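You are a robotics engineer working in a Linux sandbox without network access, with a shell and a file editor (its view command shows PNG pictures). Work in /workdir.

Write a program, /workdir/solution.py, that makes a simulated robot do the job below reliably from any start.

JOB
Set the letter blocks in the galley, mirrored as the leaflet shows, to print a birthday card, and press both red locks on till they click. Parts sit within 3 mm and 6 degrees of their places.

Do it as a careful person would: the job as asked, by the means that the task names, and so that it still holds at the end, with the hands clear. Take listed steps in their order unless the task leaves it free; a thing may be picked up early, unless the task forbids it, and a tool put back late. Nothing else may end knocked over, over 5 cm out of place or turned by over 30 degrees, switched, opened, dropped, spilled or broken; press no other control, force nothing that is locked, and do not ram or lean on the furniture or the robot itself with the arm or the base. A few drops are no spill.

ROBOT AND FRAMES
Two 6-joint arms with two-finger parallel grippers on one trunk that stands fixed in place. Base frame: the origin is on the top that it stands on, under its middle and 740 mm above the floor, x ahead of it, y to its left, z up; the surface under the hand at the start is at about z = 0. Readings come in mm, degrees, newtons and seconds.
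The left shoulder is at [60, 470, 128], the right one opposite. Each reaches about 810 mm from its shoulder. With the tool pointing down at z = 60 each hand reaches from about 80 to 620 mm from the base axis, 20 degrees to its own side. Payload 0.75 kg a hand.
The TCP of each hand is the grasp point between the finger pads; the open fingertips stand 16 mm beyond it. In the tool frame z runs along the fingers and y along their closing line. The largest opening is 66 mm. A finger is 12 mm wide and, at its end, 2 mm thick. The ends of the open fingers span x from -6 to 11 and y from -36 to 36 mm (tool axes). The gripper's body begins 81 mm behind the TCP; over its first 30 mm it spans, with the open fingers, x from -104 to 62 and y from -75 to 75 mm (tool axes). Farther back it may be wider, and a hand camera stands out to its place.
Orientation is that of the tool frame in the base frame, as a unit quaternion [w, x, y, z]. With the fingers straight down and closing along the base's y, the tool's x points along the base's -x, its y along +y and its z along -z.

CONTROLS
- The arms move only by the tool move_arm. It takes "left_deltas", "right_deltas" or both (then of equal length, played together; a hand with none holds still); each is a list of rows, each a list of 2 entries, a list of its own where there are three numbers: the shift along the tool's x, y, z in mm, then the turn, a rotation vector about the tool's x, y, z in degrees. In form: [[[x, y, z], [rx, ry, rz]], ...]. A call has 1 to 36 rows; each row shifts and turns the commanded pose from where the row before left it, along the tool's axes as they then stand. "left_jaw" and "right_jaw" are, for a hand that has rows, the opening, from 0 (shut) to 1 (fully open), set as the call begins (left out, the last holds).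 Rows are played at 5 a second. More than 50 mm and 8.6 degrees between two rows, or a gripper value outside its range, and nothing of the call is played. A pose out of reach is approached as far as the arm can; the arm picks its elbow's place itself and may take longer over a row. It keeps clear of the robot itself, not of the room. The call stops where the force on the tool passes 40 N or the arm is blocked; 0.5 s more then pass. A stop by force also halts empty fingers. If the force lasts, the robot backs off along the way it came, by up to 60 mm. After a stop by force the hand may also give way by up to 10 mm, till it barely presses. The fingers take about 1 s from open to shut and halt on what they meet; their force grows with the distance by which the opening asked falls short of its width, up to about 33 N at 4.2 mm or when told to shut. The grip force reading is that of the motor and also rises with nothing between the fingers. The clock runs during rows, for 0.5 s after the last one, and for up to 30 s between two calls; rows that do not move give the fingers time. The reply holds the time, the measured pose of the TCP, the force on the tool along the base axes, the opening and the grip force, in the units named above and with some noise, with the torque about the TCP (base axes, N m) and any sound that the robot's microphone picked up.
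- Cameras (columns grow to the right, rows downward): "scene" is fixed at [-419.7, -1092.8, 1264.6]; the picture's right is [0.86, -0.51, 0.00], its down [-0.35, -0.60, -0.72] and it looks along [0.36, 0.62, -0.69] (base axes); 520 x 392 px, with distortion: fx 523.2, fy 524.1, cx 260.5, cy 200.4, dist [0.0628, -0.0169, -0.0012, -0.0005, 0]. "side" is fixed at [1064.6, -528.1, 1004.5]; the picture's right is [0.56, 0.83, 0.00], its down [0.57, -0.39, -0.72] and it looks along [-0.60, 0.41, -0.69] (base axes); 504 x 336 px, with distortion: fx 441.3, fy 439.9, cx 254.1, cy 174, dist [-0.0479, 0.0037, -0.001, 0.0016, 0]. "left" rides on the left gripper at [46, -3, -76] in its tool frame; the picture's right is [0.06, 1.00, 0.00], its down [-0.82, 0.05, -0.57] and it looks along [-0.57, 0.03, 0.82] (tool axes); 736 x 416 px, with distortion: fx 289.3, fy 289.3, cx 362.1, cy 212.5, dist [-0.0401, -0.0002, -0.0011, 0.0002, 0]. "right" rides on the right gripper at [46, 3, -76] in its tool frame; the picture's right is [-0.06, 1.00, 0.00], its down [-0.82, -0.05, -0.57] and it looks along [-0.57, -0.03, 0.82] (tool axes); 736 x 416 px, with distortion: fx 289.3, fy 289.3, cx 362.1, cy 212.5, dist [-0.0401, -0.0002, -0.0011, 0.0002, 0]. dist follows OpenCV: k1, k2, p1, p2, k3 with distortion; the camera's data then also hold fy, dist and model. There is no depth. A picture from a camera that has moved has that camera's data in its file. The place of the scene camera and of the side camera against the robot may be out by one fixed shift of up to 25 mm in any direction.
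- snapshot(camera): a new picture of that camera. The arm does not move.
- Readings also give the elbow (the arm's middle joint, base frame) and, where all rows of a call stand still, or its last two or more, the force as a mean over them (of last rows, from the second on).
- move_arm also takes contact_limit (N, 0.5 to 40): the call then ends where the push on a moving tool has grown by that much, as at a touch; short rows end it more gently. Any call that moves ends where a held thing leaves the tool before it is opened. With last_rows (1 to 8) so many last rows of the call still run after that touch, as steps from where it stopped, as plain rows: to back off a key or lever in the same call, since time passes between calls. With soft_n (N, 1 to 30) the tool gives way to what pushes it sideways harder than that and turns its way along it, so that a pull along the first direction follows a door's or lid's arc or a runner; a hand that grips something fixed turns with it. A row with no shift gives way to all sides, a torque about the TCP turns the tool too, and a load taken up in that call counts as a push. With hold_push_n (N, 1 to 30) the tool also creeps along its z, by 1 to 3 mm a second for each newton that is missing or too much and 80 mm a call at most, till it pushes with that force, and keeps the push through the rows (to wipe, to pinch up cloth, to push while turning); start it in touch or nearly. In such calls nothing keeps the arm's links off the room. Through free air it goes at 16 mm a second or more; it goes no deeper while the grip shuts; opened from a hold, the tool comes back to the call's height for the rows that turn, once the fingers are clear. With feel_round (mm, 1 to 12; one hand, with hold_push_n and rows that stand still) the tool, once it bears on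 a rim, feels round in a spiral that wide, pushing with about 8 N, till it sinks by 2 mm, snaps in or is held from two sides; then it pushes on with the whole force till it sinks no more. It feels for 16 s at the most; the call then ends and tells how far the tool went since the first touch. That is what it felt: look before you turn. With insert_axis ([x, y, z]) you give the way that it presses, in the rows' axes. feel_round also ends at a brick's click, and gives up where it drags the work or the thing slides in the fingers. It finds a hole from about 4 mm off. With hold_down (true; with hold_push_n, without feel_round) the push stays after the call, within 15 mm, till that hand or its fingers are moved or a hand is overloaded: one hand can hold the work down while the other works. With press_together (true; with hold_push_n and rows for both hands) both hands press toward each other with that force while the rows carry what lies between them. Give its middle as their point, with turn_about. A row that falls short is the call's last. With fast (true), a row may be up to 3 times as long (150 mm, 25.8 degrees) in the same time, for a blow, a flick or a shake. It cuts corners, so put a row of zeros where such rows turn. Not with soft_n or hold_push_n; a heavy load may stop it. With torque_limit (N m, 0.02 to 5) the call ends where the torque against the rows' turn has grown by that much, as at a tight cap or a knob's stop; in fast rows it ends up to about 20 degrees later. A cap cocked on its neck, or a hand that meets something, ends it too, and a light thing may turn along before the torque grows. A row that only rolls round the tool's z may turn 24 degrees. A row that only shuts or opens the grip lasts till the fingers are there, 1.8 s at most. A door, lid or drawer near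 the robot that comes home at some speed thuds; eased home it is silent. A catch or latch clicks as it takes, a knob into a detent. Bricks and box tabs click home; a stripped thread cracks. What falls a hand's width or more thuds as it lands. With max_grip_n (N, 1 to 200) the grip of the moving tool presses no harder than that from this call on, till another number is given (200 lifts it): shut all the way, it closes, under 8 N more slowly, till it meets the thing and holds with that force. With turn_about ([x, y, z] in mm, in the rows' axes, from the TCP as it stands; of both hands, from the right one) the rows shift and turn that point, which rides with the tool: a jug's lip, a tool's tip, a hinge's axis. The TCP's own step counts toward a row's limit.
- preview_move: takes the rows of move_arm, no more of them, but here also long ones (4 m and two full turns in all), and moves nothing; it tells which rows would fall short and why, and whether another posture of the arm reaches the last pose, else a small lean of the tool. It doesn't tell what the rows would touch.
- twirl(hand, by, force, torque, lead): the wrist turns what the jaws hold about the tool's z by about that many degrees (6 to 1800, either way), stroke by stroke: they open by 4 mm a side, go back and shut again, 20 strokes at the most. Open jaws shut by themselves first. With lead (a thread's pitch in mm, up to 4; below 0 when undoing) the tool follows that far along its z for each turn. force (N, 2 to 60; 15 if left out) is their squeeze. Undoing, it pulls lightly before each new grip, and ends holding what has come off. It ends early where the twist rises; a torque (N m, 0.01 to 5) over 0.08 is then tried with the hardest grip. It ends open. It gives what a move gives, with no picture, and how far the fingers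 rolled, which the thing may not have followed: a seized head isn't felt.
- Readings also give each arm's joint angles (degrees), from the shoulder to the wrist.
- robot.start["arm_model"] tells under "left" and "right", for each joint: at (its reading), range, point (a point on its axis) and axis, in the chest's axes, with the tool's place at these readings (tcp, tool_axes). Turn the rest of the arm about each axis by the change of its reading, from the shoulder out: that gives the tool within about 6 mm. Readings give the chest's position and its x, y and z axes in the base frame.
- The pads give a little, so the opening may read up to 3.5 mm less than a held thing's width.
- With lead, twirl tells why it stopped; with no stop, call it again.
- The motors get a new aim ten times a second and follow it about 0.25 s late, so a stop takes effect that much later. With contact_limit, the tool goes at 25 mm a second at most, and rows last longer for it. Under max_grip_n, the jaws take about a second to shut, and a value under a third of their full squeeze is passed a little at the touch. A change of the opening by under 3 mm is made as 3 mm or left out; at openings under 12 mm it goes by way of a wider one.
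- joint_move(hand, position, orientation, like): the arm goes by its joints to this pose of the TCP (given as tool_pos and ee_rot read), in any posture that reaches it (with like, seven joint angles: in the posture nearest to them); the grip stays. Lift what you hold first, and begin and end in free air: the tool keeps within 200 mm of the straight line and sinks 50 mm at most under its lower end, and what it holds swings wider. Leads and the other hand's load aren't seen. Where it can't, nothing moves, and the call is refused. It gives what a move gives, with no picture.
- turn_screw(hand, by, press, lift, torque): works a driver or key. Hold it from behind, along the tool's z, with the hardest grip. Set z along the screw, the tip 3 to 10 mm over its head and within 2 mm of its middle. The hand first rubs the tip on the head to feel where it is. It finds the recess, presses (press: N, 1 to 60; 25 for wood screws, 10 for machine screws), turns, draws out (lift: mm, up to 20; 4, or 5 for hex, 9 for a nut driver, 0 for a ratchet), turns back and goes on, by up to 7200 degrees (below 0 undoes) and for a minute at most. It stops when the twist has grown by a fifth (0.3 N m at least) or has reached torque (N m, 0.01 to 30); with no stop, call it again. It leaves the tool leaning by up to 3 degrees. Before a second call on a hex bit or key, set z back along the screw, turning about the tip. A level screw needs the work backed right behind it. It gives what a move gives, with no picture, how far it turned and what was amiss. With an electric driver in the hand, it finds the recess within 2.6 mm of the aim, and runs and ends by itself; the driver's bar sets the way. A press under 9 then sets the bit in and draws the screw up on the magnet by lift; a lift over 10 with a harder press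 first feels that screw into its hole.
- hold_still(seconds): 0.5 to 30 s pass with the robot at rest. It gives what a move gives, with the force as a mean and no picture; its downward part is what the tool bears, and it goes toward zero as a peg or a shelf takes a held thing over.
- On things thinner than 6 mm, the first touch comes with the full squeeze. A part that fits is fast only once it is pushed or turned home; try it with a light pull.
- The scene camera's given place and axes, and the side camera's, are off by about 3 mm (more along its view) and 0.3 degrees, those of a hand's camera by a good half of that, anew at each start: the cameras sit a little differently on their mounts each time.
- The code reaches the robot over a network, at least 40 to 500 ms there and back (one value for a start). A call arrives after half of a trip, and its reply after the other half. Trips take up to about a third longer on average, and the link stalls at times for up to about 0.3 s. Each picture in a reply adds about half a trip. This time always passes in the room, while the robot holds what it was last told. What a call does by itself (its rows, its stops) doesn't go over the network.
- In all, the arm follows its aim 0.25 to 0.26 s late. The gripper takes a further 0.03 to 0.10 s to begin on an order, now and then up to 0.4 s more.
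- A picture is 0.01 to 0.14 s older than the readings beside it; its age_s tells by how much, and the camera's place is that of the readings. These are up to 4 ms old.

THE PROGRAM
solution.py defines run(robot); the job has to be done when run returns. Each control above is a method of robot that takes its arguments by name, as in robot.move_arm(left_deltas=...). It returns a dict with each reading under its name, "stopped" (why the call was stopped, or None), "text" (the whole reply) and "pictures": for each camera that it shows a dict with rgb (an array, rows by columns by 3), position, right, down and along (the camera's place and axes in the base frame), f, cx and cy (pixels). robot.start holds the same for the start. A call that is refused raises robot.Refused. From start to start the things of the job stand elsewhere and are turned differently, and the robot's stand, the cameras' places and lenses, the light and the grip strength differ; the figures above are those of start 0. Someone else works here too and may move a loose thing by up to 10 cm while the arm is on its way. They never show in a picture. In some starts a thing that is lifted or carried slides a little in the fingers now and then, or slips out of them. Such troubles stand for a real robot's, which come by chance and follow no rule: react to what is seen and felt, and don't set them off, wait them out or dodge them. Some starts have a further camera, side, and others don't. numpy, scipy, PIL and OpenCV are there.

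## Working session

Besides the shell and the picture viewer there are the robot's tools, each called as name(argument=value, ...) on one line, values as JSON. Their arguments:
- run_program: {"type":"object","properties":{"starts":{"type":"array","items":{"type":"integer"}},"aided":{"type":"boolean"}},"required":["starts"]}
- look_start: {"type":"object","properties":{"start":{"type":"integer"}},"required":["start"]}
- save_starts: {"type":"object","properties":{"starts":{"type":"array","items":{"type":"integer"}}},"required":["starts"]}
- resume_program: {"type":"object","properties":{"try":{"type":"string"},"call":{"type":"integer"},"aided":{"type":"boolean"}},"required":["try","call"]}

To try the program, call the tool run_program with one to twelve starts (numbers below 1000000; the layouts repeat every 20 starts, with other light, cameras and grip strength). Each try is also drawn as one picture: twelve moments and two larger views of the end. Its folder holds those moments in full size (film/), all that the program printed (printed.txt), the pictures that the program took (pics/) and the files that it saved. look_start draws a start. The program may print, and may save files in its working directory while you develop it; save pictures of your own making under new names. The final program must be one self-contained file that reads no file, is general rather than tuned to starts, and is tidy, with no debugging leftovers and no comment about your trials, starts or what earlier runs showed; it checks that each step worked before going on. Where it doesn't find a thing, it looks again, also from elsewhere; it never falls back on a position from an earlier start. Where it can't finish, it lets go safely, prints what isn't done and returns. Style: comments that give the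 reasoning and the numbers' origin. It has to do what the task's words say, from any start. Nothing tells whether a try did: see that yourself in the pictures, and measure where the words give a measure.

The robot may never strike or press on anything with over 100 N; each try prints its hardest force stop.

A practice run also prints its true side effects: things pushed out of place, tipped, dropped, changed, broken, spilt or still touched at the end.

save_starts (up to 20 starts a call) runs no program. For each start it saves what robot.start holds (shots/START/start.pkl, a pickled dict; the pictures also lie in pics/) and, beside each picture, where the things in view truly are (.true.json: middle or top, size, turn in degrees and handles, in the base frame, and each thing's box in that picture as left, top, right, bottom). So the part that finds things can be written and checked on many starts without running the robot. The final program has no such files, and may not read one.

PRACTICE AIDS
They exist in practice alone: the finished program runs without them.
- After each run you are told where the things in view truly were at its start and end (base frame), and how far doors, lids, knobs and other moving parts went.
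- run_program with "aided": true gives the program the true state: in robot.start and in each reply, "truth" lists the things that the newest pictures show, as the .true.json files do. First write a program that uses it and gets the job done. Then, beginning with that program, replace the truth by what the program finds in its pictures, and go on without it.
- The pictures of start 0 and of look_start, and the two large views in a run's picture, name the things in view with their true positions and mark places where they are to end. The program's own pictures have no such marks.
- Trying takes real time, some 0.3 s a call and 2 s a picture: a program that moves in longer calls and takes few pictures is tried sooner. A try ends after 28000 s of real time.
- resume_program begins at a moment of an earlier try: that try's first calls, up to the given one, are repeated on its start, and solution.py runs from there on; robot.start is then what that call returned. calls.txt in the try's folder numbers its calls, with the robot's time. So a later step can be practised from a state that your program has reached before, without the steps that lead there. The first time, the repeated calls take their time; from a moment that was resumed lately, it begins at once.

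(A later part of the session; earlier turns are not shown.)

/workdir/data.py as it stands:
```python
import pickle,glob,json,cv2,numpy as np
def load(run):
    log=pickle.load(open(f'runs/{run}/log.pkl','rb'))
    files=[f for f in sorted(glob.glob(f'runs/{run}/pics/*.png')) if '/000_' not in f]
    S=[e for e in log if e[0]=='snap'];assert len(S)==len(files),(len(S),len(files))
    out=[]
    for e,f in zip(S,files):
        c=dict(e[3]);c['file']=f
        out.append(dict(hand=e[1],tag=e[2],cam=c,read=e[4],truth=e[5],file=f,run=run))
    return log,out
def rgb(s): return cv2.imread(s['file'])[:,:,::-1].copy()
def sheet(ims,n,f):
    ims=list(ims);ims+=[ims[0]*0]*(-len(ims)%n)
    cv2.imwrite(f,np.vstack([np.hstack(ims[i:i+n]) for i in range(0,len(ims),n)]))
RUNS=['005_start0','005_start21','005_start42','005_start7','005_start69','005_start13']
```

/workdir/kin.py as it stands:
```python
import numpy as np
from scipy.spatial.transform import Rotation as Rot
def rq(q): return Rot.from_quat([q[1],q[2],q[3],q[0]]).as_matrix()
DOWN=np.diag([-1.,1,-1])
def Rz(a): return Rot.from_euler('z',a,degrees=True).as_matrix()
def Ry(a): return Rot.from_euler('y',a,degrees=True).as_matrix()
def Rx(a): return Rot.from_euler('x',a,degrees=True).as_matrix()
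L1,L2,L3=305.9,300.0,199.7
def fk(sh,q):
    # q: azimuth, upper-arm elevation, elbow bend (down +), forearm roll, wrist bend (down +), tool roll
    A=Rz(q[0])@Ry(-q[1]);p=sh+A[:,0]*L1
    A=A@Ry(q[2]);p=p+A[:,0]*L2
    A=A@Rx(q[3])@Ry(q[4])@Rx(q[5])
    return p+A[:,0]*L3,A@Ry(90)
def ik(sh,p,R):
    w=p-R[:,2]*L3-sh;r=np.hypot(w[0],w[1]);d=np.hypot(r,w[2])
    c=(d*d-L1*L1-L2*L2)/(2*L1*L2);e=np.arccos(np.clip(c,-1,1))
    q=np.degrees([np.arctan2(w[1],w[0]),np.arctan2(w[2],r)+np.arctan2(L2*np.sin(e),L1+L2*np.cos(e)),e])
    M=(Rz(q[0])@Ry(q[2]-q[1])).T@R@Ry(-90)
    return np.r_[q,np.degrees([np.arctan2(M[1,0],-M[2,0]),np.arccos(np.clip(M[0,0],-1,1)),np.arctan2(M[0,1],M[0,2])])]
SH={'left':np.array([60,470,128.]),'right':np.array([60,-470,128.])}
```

View /workdir/v/a.png

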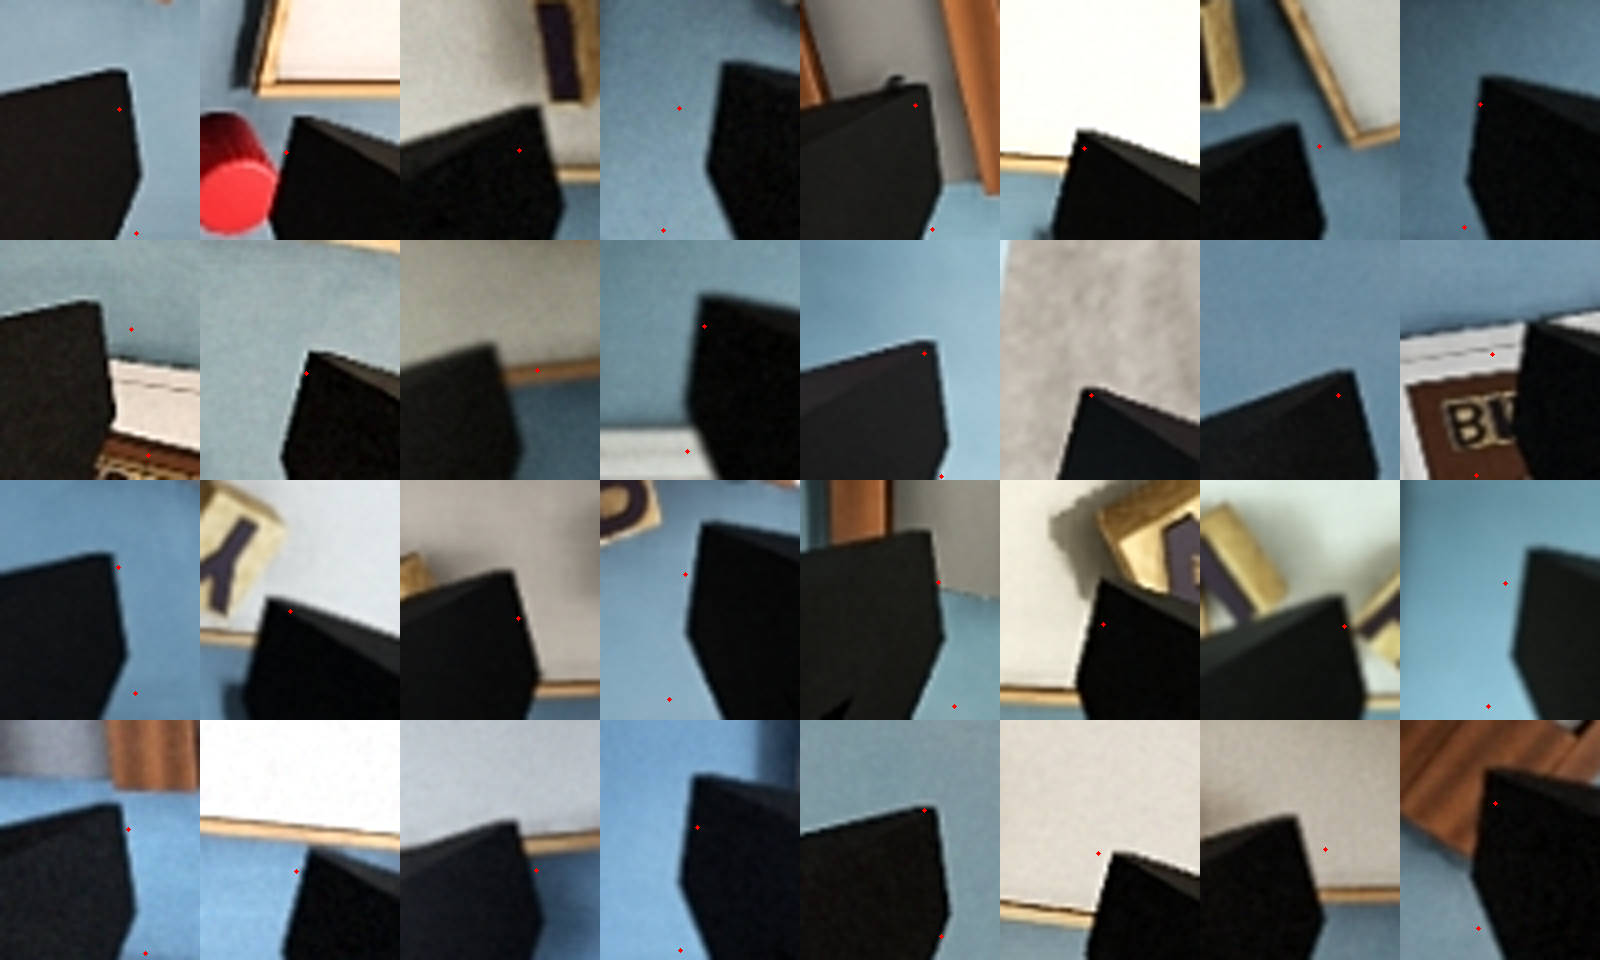

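```bash
cd /workdir; python3 - <<'E'
from data import *;from cam import *
np.set_printoptions(linewidth=200,suppress=True,precision=1)
log,S=load('005_start21')
h='right';k=0
for e in log:
    if e[0]in('move','jm') and e[1]==h:
        qc=ik(SH[h],e[2],e[3]);qm=ik(SH[h],np.array(e[4][h+'_tool_pos']),rq(e[4][h+'_ee_rot']))
        extra=[l for l in e[4]['text'].split('\n') if not l.startswith(('left_','right_','chest','time'))]
        k+=1
        if k<14 or 24<k<34:print(e[2],qc,qc-qm,e[4]['stopped'],extra)
E
python3 - <<'E'
from data import *;from cam import *
log,S=load('005_start69')
N=[s for s in S if s['tag']=='galley' and s['hand']=='left']
ims=[]
for s in (N[4],N[9]):
    im=cv2.imread(s['file']);im=(255*(im/255.)**.5).astype(np.uint8);im=cv2.resize(im,None,fx=2,fy=2,interpolation=cv2.INTER_CUBIC)
    for x in range(0,736,50):cv2.line(im,(2*x,0),(2*x,832),(0,255,255),1);cv2.putText(im,str(x),(2*x+2,12),0,.5,(0,0,255))
    for y in range(0,416,50):cv2.line(im,(0,2*y),(1472,2*y),(0,255,255),1);cv2.putText(im,str(y),(2,2*y+14),0,.5,(0,0,255))
    ims.append(im);print(s['read']['left_gripper_width'])
sheet(ims,1,'v/a.png')
E
```

```text
[ 260. -330.  220.] [ 35.  100.5 102.2   0.   88.3  35. ] [ 0.3  0.9  0.1  0.1 -0.2  0.4] None []
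[ 150. -250.  220.] [ 67.8 101.7 103.2   0.   88.5  67.8] [ 0.1  0.  -1.1  0.  -0.1  0.1] None ["right joints allow a turn about the tool's z of: [100.0, -240.0]"]
[ 290. -250.  220.] [43.7 86.5 89.1  0.  87.4 43.7] [-0.2  0.3 -1.  -0.1  0.1 -0.4] None ["right joints allow a turn about the tool's z of: [130.0, -210.0]"]
[ 390. -250.  220.] [33.7 71.6 71.3  0.  90.3 33.7] [ 0.   0.3 -0.9 -0.1 -0.1 -0.3] None ["right joints allow a turn about the tool's z of: [140.0, -200.0]"]
[ 390. -390.  220.] [13.6 82.5 84.7  0.  87.8 13.6] [ 0.   1.2 -0.1  0.   0.  -0.3] None ["right joints allow a turn about the tool's z of: [160.0, -180.0]"]
[ 290. -390.  220.] [ 19.2 100.6 102.3   0.   88.3  19.2] [ 0.   0.5 -0.   0.1 -0.2  0. ] None ["right joints allow a turn about the tool's z of: [150.0, -190.0]"]
[ 273.  -427.2  127. ] [ 11.4 102.4 121.9   0.   70.5  13.4] [-0.1  0.3  0.3  0.1 -0.5 -0.2] None ["right joints allow a turn about the tool's z of: [160.0, -180.0]"]
[ 280.  -427.4   79. ] [ 11.   96.3 127.1   0.   59.3  13. ] [-0.1 -0.1  0.2  0.  -0.7 -0.1] None ["right joints allow a turn about the tool's z of: [160.0, -180.0]"]
[ 268. -427.  127.] [ 11.7 103.4 122.6   0.   70.8  13.7] [ 0.2  0.5 -0.9  0.1 -0.3  0.2] None ["right joints allow a turn about the tool's z of: [160.0, -190.0]"]
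[ 268.  -296.3  127. ] [ 39.9  91.7 112.6   0.   69.1  43.9] [ 0.2  0.2 -0.9  0.  -0.3  0.7] None ["right joints allow a turn about the tool's z of: [130.0, -220.0]"]
[ 275.  -296.8   79. ] [ 38.9  86.4 117.5   0.   59.   42.9] [-0.1  0.1  0.   0.  -0.2 -0.3] None ["right joints allow a turn about the tool's z of: [130.0, -210.0]"]
[ 263. -296.  127.] [ 40.6  92.4 113.3   0.   69.1  44.6] [ 0.6  1.  -1.2 -0.2  0.3  0.6] None ["right joints allow a turn about the tool's z of: [130.0, -220.0]"]
[ 379.  -250.9  127. ] [ 34.5  70.8  88.2   0.   72.5 113.5] [-0.3  0.3 -1.1  0.1 -0.   0.7] None ["right joints allow a turn about the tool's z of: [60.0, -280.0]"]
[ 314.3 -381.7  128. ] [ 19.1  92.1 112.8   0.   69.3  67.1] [-1.  -2.   3.   0.  -6.1 -1. ] None ["right joints allow a turn about the tool's z of: [100.0, -240.0]"]
[ 319.  -386.9   80. ] [ 17.8  87.3 118.1   0.   59.1  65.8] [-1.2 -2.9  3.3 -0.1 -6.3 -1.1] None ["right joints allow a turn about the tool's z of: [100.0, -240.0]"]
[ 311. -378.  128.] [ 20.1  92.5 113.2   0.   69.3  68.1] [-0.2 -0.8  2.8  0.  -5.4 -0. ] None ["right joints allow a turn about the tool's z of: [100.0, -240.0]"]
[ 260. -200.  130.] [53.5 80.  99.4  0.  70.6 53.5] [-0.1 -1.   3.1 -0.  -5.4 -0.9] None ["right joints allow a turn about the tool's z of: [120.0, -220.0]"]
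[270.1 -66.1 140. ] [  66.1   62.1   74.    -8.6   73.2 -119.8] [ 0.   0.   3.7 -0.5 -5.1  0.2] None ["right joints allow a turn about the tool's z of: [290.0, -50.0]"]
[360.7 -57.1 100. ] [50.4 36.7 39.9  9.3 96.9 42.7] [-0.7  1.1  5.2  0.3 -5.6 -0.8] None ["right joints allow a turn about the tool's z of: [130.0, -210.0]"]
[335.1 -66.2  70. ] [ 58.6  42.5  55.8  -7.   85.3 141.7] [ 0.1  1.6  4.6 -0.5 -5.   0.9] None ["right joints allow a turn about the tool's z of: [30.0, -310.0]"]
[301.7 -76.9  70. ] [57.4 52.5 72.3  2.5 72.3 48.6] [-0.7  0.7  3.7  0.1 -4.8 -1.1] None ["right joints allow a turn about the tool's z of: [120.0, -220.0]"]
[238. -87. 140.] [ 67.5  59.1  69.5  -5.1  88.3 -30. ] [ 0.1  1.5  3.9 -0.4 -5.   0.1] None ["right joints allow a turn about the tool's z of: [200.0, -140.0]"]
65.9
33.0
```

View /workdir/v/a.png

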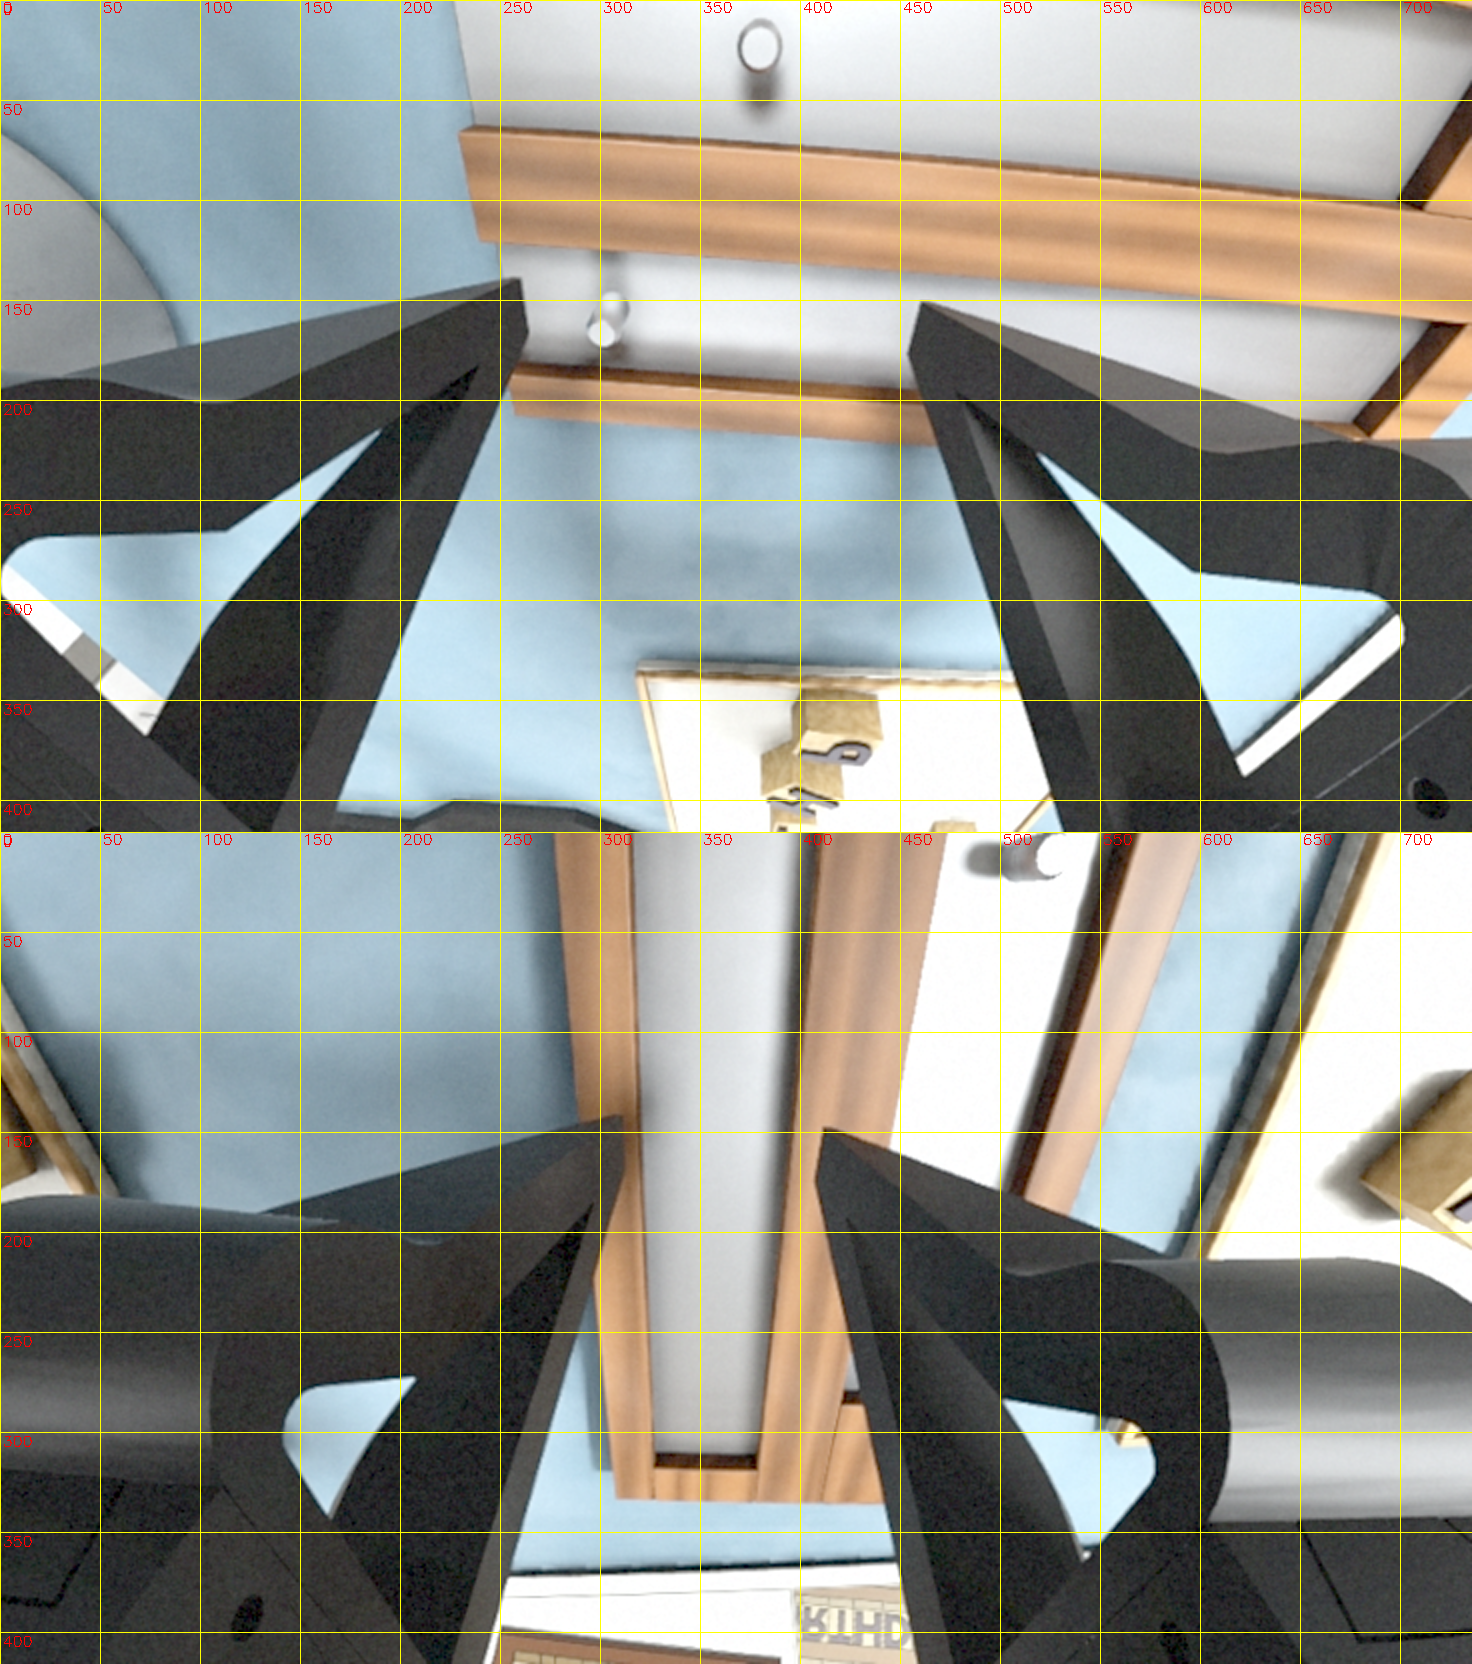

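```bash
cd /workdir; python3 - <<'E'
from data import *;from cam import *
np.set_printoptions(linewidth=200,suppress=True,precision=1)
log,S=load('005_start21')
h='right';k=0
for e in log:
    if e[0]in('move','jm') and e[1]==h:
        qc=ik(SH[h],e[2],e[3]);qm=ik(SH[h],np.array(e[4][h+'_tool_pos']),rq(e[4][h+'_ee_rot']))
        k+=1
        if 19<=k<=24:print(e[2],qc,qc-qm,e[4]['stopped'],e[4][h+'_joint angles'],e[4][h+'_wrist_force'])
for r in RUNS:
  log,S=load(r)
  for e in log:
    if e[0]in('move','jm'):
        extra=[l for l in e[4]['text'].split('\n') if not l.startswith(('left_','right_','chest','time')) and 'allow a turn' not in l]
        if extra or e[4]['stopped']:print(r,e[1],e[2],extra,e[4]['stopped'],list(e[4])[-6:])
E
```

```text
[ 408.5 -497.   122. ] [ -4.4  77.1  97.5  -0.   69.6 -88.4] [-0.1  0.3 -0.8 -0.1  0.1 -0.3] None [-4.3, 2.1, 0.0, 109.4, 0.0, 69.7, -88.1] [-3.7, 1.4, 1.6]
[ 409.3 -490.1   74. ] [ -3.3  73.2 102.6  -0.   60.6 -87.3] [ 0.3  0.2  0.3  0.  -0.5  0.1] None [-3.6, 5.7, 0.0, 113.6, 0.0, 61.2, -87.6] [1.5, -2.0, 3.9]
[ 408. -502.  122.] [ -5.3  77.1  97.5  -0.   69.6 -89.3] [-0.5  1.3 -1.  -0.   0.2 -0.6] None [-4.7, 3.0, 0.0, 109.7, -0.1, 69.5, -88.6] [-1.1, 1.2, -6.0]
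[ 197.2 -428.9  122. ] [ 16.7 118.8 133.2   0.   75.7  92.7] [-0.1  0.4  0.1  0.1 -0.1  0.2] None [16.8, -39.7, 0.0, 144.3, -0.1, 75.7, 92.4] [6.3, -0.2, 2.6]
[ 198.9 -435.6   74. ] [ 13.9 114.3 140.6   0.   63.6  89.9] [-1.9 -3.   4.2  0.1 -7.4 -1.9] None [15.7, -38.5, 0.0, 147.7, -0.1, 71.0, 91.6] [-0.3, 2.1, 4.5]
[ 196. -424.  122.] [ 18.7 118.7 133.1   0.   75.6  94.7] [-1.6 -1.2  3.5  0.2 -6.  -1.4] None [20.3, -41.2, 0.0, 140.9, -0.1, 81.6, 95.9] [-0.5, -2.2, -6.1]
005_start21 left [236.3 -70.  150. ] ['left hand out of reach, approached as far as the arm can: row 5 (row 5: the arm is stretched; short by 12.0 mm and 0.0 degrees)'] None ['right_joint angles', 'right_elbow', "left joints allow a turn about the tool's z of", 'chest position', 'chest axes', 'pictures']
005_start21 right [ 198.9 -435.6   74. ] ["right hand out of reach, approached as far as the arm can: row 2 (row 2: the arm would meet the robot's body; short by 12.0 mm and 0.0 degrees)"] None ['right_elbow', 'right hand out of reach, approached as far as the arm can', "right joints allow a turn about the tool's z of", 'chest position', 'chest axes', 'pictures']
005_start7 left [318.5 -61.9 150. ] ['left hand out of reach, approached as far as the arm can: row 3 (row 3: the arm is stretched; short by 17.0 mm and 0.0 degrees)'] None ['right_joint angles', 'right_elbow', "left joints allow a turn about the tool's z of", 'chest position', 'chest axes', 'pictures']
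005_start13 right [318.   26.4 180. ] ['right hand out of reach, approached as far as the arm can: row 4 (row 4: the arm is stretched; short by 8.0 mm and 0.0 degrees)'] None ['right_elbow', 'right hand out of reach, approached as far as the arm can', "right joints allow a turn about the tool's z of", 'chest position', 'chest axes', 'pictures']
```

```bash
cd /workdir; cat > eng.py <<'E'
import numpy as np,cv2
from scipy.spatial.transform import Rotation as Rot
from kin import *
def pose(R=np.eye(3),p=(0,0,0)):
    T=np.eye(4);T[:3,:3]=R;T[:3,3]=p;return T
def inv(T): return pose(T[:3,:3].T,-T[:3,:3].T@T[:3,3])
def ap(T,X): return np.asarray(X)@T[:3,:3].T+T[:3,3]
def twist(v): return pose(Rot.from_rotvec(v[3:],degrees=True).as_matrix(),v[:3])
def untwist(T): return np.r_[T[:3,3],Rot.from_matrix(T[:3,:3]).as_rotvec(degrees=True)]
class Pic:
    def __init__(s,c,rgb):
        s.c=c;s.rgb=rgb.astype(np.float32)
        s.T=pose(Rot.from_matrix(np.array([c['right'],c['down'],c['along']]).T).as_matrix(),c['position'])
        r,g,b=cv2.split(cv2.GaussianBlur(s.rgb,(0,0),.7))
        s.wood=r-b;s.red=r;s.lum=(r+g+b)/3
        s.free=np.ones(rgb.shape[:2],np.uint8)
    def px(s,Y):
        c=s.c;z=np.maximum(Y[...,2],1.);x,y=Y[...,0]/z,Y[...,1]/z;k1,k2,p1,p2,k3=c['dist'];r=np.minimum(x*x+y*y,4);g=1+k1*r+k2*r*r
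        return np.stack([c['f']*(x*g+2*p1*x*y+p2*(r+2*x*x))+c['cx'],c['fy']*(y*g+p1*(r+2*y*y)+2*p2*x*y)+c['cy']],-1)
    def at(s,img,u,interp=cv2.INTER_LINEAR):
        u=u.astype(np.float32)
        if u.ndim==2:return cv2.remap(img,u[None,:,0],u[None,:,1],interp)[0]
        return cv2.remap(img,u[...,0],u[...,1],interp)
    def plan(s,img,Tco,xr,yr,z,res):
        x,y=np.meshgrid(np.arange(xr[0],xr[1],1/res),np.arange(yr[0],yr[1],1/res))
        return s.at(img,s.px(ap(Tco,np.stack([x,y,x*0+z],-1))))
    def mask_fingers(s,Tct,w,m=7):
        for sg in(1,-1):
            tips=s.px(ap(Tct,[[7.5,sg*w/2,16],[-4,sg*w/2,16],[-16,sg*w/2,-45],[21,sg*(w/2+38),-35]]))
            a,b,c,d=tips;far=a+(d-a)*1.0
            poly=np.array([a,b,b+(c-b)*3,[a[0]+sg*900,900],[a[0]+sg*900,d[1]-8+sg*0],d])
            cv2.fillPoly(s.free,[np.round(poly).astype(np.int32)],0)
        s.free=cv2.erode(s.free,np.ones((2*m+1,2*m+1),np.uint8),borderValue=0)
def samples(poly,z,step,closed=True,margin=1.):
    P=[];N=[];I=[];poly=np.array(poly,float)
    for i in range(len(poly)-(not closed)):
        a,b=poly[i],poly[(i+1)%len(poly)];L=np.linalg.norm(b-a);t=(b-a)/L
        m=min(margin,L/2);n=max(1,int(round((L-2*m)/step)))
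        for k in range(n):P.append([*(a+t*(m+(L-2*m)*(k+.5)/n)),z]);N.append([t[1],-t[0],0]);I.append(i)
    return np.array(P),np.array(N),np.array(I)
def measure(pic,img,T,P,N,rng,minstep):
    # N points to the side where img is low
    u=pic.px(ap(T,P));t=pic.px(ap(T,P+.1*np.cross([0,0,1],N)))-u;t/=np.linalg.norm(t,axis=1,keepdims=True)+1e-9
    n=np.c_[t[:,1],-t[:,0]];n*=np.sign(np.sum(n*(pic.px(ap(T,P+.1*N))-u),1))[:,None]
    s=np.arange(-rng-1,rng+1.01,.5);U=u[:,None]+s[None,:,None]*n[:,None]
    f=sum(pic.at(img,U+k*t[:,None]) for k in(-1,0,1))/3
    d=f[:,:-2]-f[:,2:];s=s[1:-1]
    peak=(d[:,1:-1]>=d[:,:-2])&(d[:,1:-1]>d[:,2:])
    sc=np.where(peak,d[:,1:-1]*np.exp(-.5*(s[1:-1]/rng)**2),0);k=sc.argmax(1)+1;i=np.arange(len(P))
    a,b,c=d[i,k-1],d[i,k],d[i,k+1];off=s[k]+.25*(a-c)/np.minimum(a-2*b+c,-1e-6)
    vis=(pic.at(pic.free,u,cv2.INTER_NEAREST)>0)&(ap(T,P)[:,2]>20)
    ok=vis&(sc.max(1)>0)&(b>minstep)
    return u,n,off,ok,vis,b
def jac(pic,T,P,n):
    u=pic.px(ap(T,P));return np.stack([np.sum((pic.px(ap(T@twist(np.eye(6)[j]*.01),P))-u)*n,1)/.01 for j in range(6)],1)
def fit(pic,img,T0,model,sig,ranges,minstep=4,T=None,dil=True):
    T=T0.copy() if T is None else T;g=0
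    for rng in ranges:
        P,N=model(T);u,n,off,ok,vis,st=measure(pic,img,T,P,N,rng,minstep)
        J=np.c_[jac(pic,T,P,n),np.ones(len(P))];e0=np.r_[untwist(inv(T0)@T),0];W=1/np.r_[sig,.3 if dil else 1e-3]**2
        x=np.zeros(7);x[6]=g
        for c in np.geomspace(rng,max(.5,rng/5),5):
            r=off-J@x;w=ok/(1+(r/c)**2)**2/(max(.5,rng/3))**2
            H=J.T@(J*w[:,None])+np.diag(W);x=np.linalg.solve(H,J.T@(w*off)-W*e0)
        T=T@twist(x[:6]);g=x[6]
    r=off-J@x;inl=ok&(abs(r)<1)
    return dict(T=T,r=r,inl=inl,vis=vis,u=u+n*off[:,None],J=J,g=g,P=P,N=N,n=n,cov=np.linalg.inv(H),q=inl.sum()/max(vis.sum(),1),rms=np.sqrt(np.mean(r[inl]**2)) if inl.any() else 9)
def picof(s):
    from data import rgb
    p=Pic(s['cam'],rgb(s));h=s['hand'];p.tool=pose(rq(s['read'][h+'_ee_rot']),s['read'][h+'_tool_pos'])
    p.mask_fingers(inv(p.T)@p.tool,s['read'][h+'_gripper_width']);return p
E
cat > galcal.py <<'E'
from eng import *;from data import *
import pickle
np.set_printoptions(linewidth=200,suppress=True,precision=2)
ZT=12
def gpoly(d):
    a,b,c,s1,s2,e0,e1=d
    return [(e0,-c),(e1,-c),(e1,c),(e0,c),(e0,b),(s1,b),(s1,a),(e0,a),(e0,-a),(s2,-a),(s2,-b),(e0,-b)]
def coarse(p,T,d):
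    m=((p.wood>.25*(p.red+10))&(p.rgb[...,1]-p.rgb[...,2]<.6*p.wood)).astype(np.float32)*2-1;m*=p.free
    tm=np.zeros((140,270),np.uint8);cv2.fillPoly(tm,[np.round(np.array(gpoly(d))+[135,70]).astype(np.int32)],1);tm=tm.astype(np.float32)*2-1
    best=None
    for a in range(-8,9,2):
        Ta=T@pose(Rz(a));im=p.plan(m,Ta,(-165,165),(-100,100),ZT,1);sc=cv2.matchTemplate(im,tm,cv2.TM_CCORR);_,v,_,l=cv2.minMaxLoc(sc)
        if best is None or v>best[0]:best=(v,Ta@pose(p=[l[0]-30,l[1]-30,0]))
    return best[1]
d=np.array([11.5,47,60,75,104,-124,124.])
OUT=[]
for r in RUNS:
    log,S=load(r)
    for s in S:
        if s['tag']!='galley':continue
        G=[t for t in s['truth'] if 'galley' in t['name']][0];p=picof(s)
        s['Tg']=pose(Rz(G['yaw']),[*G['centre'][:2],0]);T0=inv(p.T)@s['Tg'];T0=coarse(p,T0,d)
        P,N,I=samples(gpoly(d),ZT,2.5)
        f=fit(p,p.wood,T0,lambda T:(P,N),[10,10,10,3,3,3],[12,8,6,4,3,2]);s['T']=f['T'];s['q']=f['q'];OUT.append((s,p))
print(np.array([s['q'] for s,p in OUT]))
for it in range(4):
    H=np.zeros((7,7));b=np.zeros(7)
    for s,p in OUT:
        P,N,I=samples(gpoly(d),ZT,2.5)
        f=fit(p,p.wood,s['T'],lambda T:(P,N),[10,10,10,3,3,3],[3,2]);s['T']=f['T'];s['q']=f['q'];s['f']=f
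        if f['q']<.7:continue
        k=f['inl'];D=[]
        gain=np.sum((p.px(ap(f['T'],P+.01*N))-p.px(ap(f['T'],P)))*f['n'],1)/.01
        for j in range(7):
            dp=np.array(gpoly(d+np.eye(7)[j]))-np.array(gpoly(d));D.append(np.sum(dp[I]*N[:,:2],1)*gain)
        D=np.array(D).T[k];J=f['J'][k];r=f['r'][k];Q=np.eye(len(J))-J@np.linalg.solve(J.T@J+np.diag([1e-3]*6+[1]),J.T)
        H+=D.T@Q@D;b+=D.T@Q@r
    fr=[0,1,3,4,5];d[fr]+=np.linalg.solve(H[np.ix_(fr,fr)],b[fr]);print(d,np.mean([s['f']['rms'] for s,p in OUT]),np.mean([s['f']['g'] for s,p in OUT]),np.mean([s['q'] for s,p in OUT]))
pickle.dump([s for s,p in OUT],open('gal.pkl','wb'))
ims=[]
for s,p in OUT[::17][:12]:
    im=p.rgb[:,:,::-1].astype(np.uint8).copy();im[p.free==0]+=np.uint8([0,30,0]);f=s['f']
    for u,i,v in zip(f['u'],f['inl'],f['vis']):
        if v:cv2.circle(im,tuple(np.round(u).astype(int)),1,(0,255,0) if i else (0,0,255),-1)
    ims.append(cv2.resize(im,None,fx=.75,fy=.75,interpolation=cv2.INTER_AREA))
sheet(ims,3,'v/a.png')
E
time python3 galcal.py
```

```text
[0.96 0.96 0.93 0.96 0.96 0.96 0.92 0.99 0.94 0.89 0.96 1.   1.   1.   1.   1.   1.   1.   1.   1.   1.   0.96 0.92 0.96 0.93 0.72 0.94 0.94 0.89 0.92 1.   0.93 0.8  0.8  0.83 0.82 0.82 0.93 0.78
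 0.82 0.8  0.81 0.96 0.92 1.   0.97 0.95 0.93 0.84 0.81 0.94 0.96 0.87 0.98 0.99 0.99 0.97 0.98 0.98 0.98 0.97 0.98 0.99 0.89 0.79 0.87 0.92 0.94 0.87 0.95 0.85 0.89 0.96 0.81 0.98 0.98 0.99 0.99
 0.99 0.98 0.98 0.99 0.98 0.98 0.95 0.99 0.98 0.96 0.93 0.94 0.91 0.97 0.99 0.99 0.93 1.   1.   1.   1.   1.   1.   1.   1.   1.   1.   0.94 0.82 0.96 0.78 0.71 0.89 0.95 0.9  0.72 0.98 0.92 1.
 0.97 0.98 0.86 0.93 0.98 0.98 0.97 1.   0.95 0.97 0.96 1.   1.   0.98 0.94 0.94 0.98 0.97 1.   0.98 0.97 0.97 0.98 0.97 0.98 0.98 0.97 0.97 0.99 0.98 0.93 0.75 1.   0.94 0.96 0.96 0.95 0.95 0.97
 0.92 0.96 0.84 0.87 0.87 0.86 0.87 0.87 0.88 0.85 0.86 0.87 0.94 0.93 0.97 0.89 0.88 0.97 0.95 0.91 1.   0.84 0.91 1.   1.   0.97 0.98 1.   0.98 0.98 0.99 0.87 0.96 0.75 0.87 0.95 0.88 0.82 0.88
 0.94 0.71 0.93 0.91 0.94 0.72 0.76 0.69 0.71 0.72 0.68 0.66 0.73 0.75 0.69 0.98 0.98 0.98 0.86 0.97 0.97 0.91 0.96 0.94 0.96 0.97 0.89 0.88 0.88 0.88 0.88 0.88 0.89 0.88 0.88 0.88 0.83 0.98 0.98
 0.93 0.95 0.97 0.81 0.99 0.98 0.96 0.91 0.77 0.75 0.75 0.74 0.75 0.75 0.75 0.75 0.84 0.75]
[  11.35   46.78   60.     75.49  104.37 -124.41  124.  ] 0.3013427988982809 0.24965676256377106 0.9173629428547516
[  11.32   46.79   60.     75.59  104.51 -124.55  124.  ] 0.22426082113872592 0.19157134770818557 0.9281385569519028
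[  11.31   46.79   60.     75.61  104.57 -124.58  124.  ] 0.22325290009659476 0.21581510685138677 0.9283285955122041
[  11.31   46.79   60.     75.62  104.61 -124.6   124.  ] 0.22347356393564624 0.2251070963061583 0.9283720656503669
real	0m35.518s
user	0m37.951s
sys	0m2.765s
```

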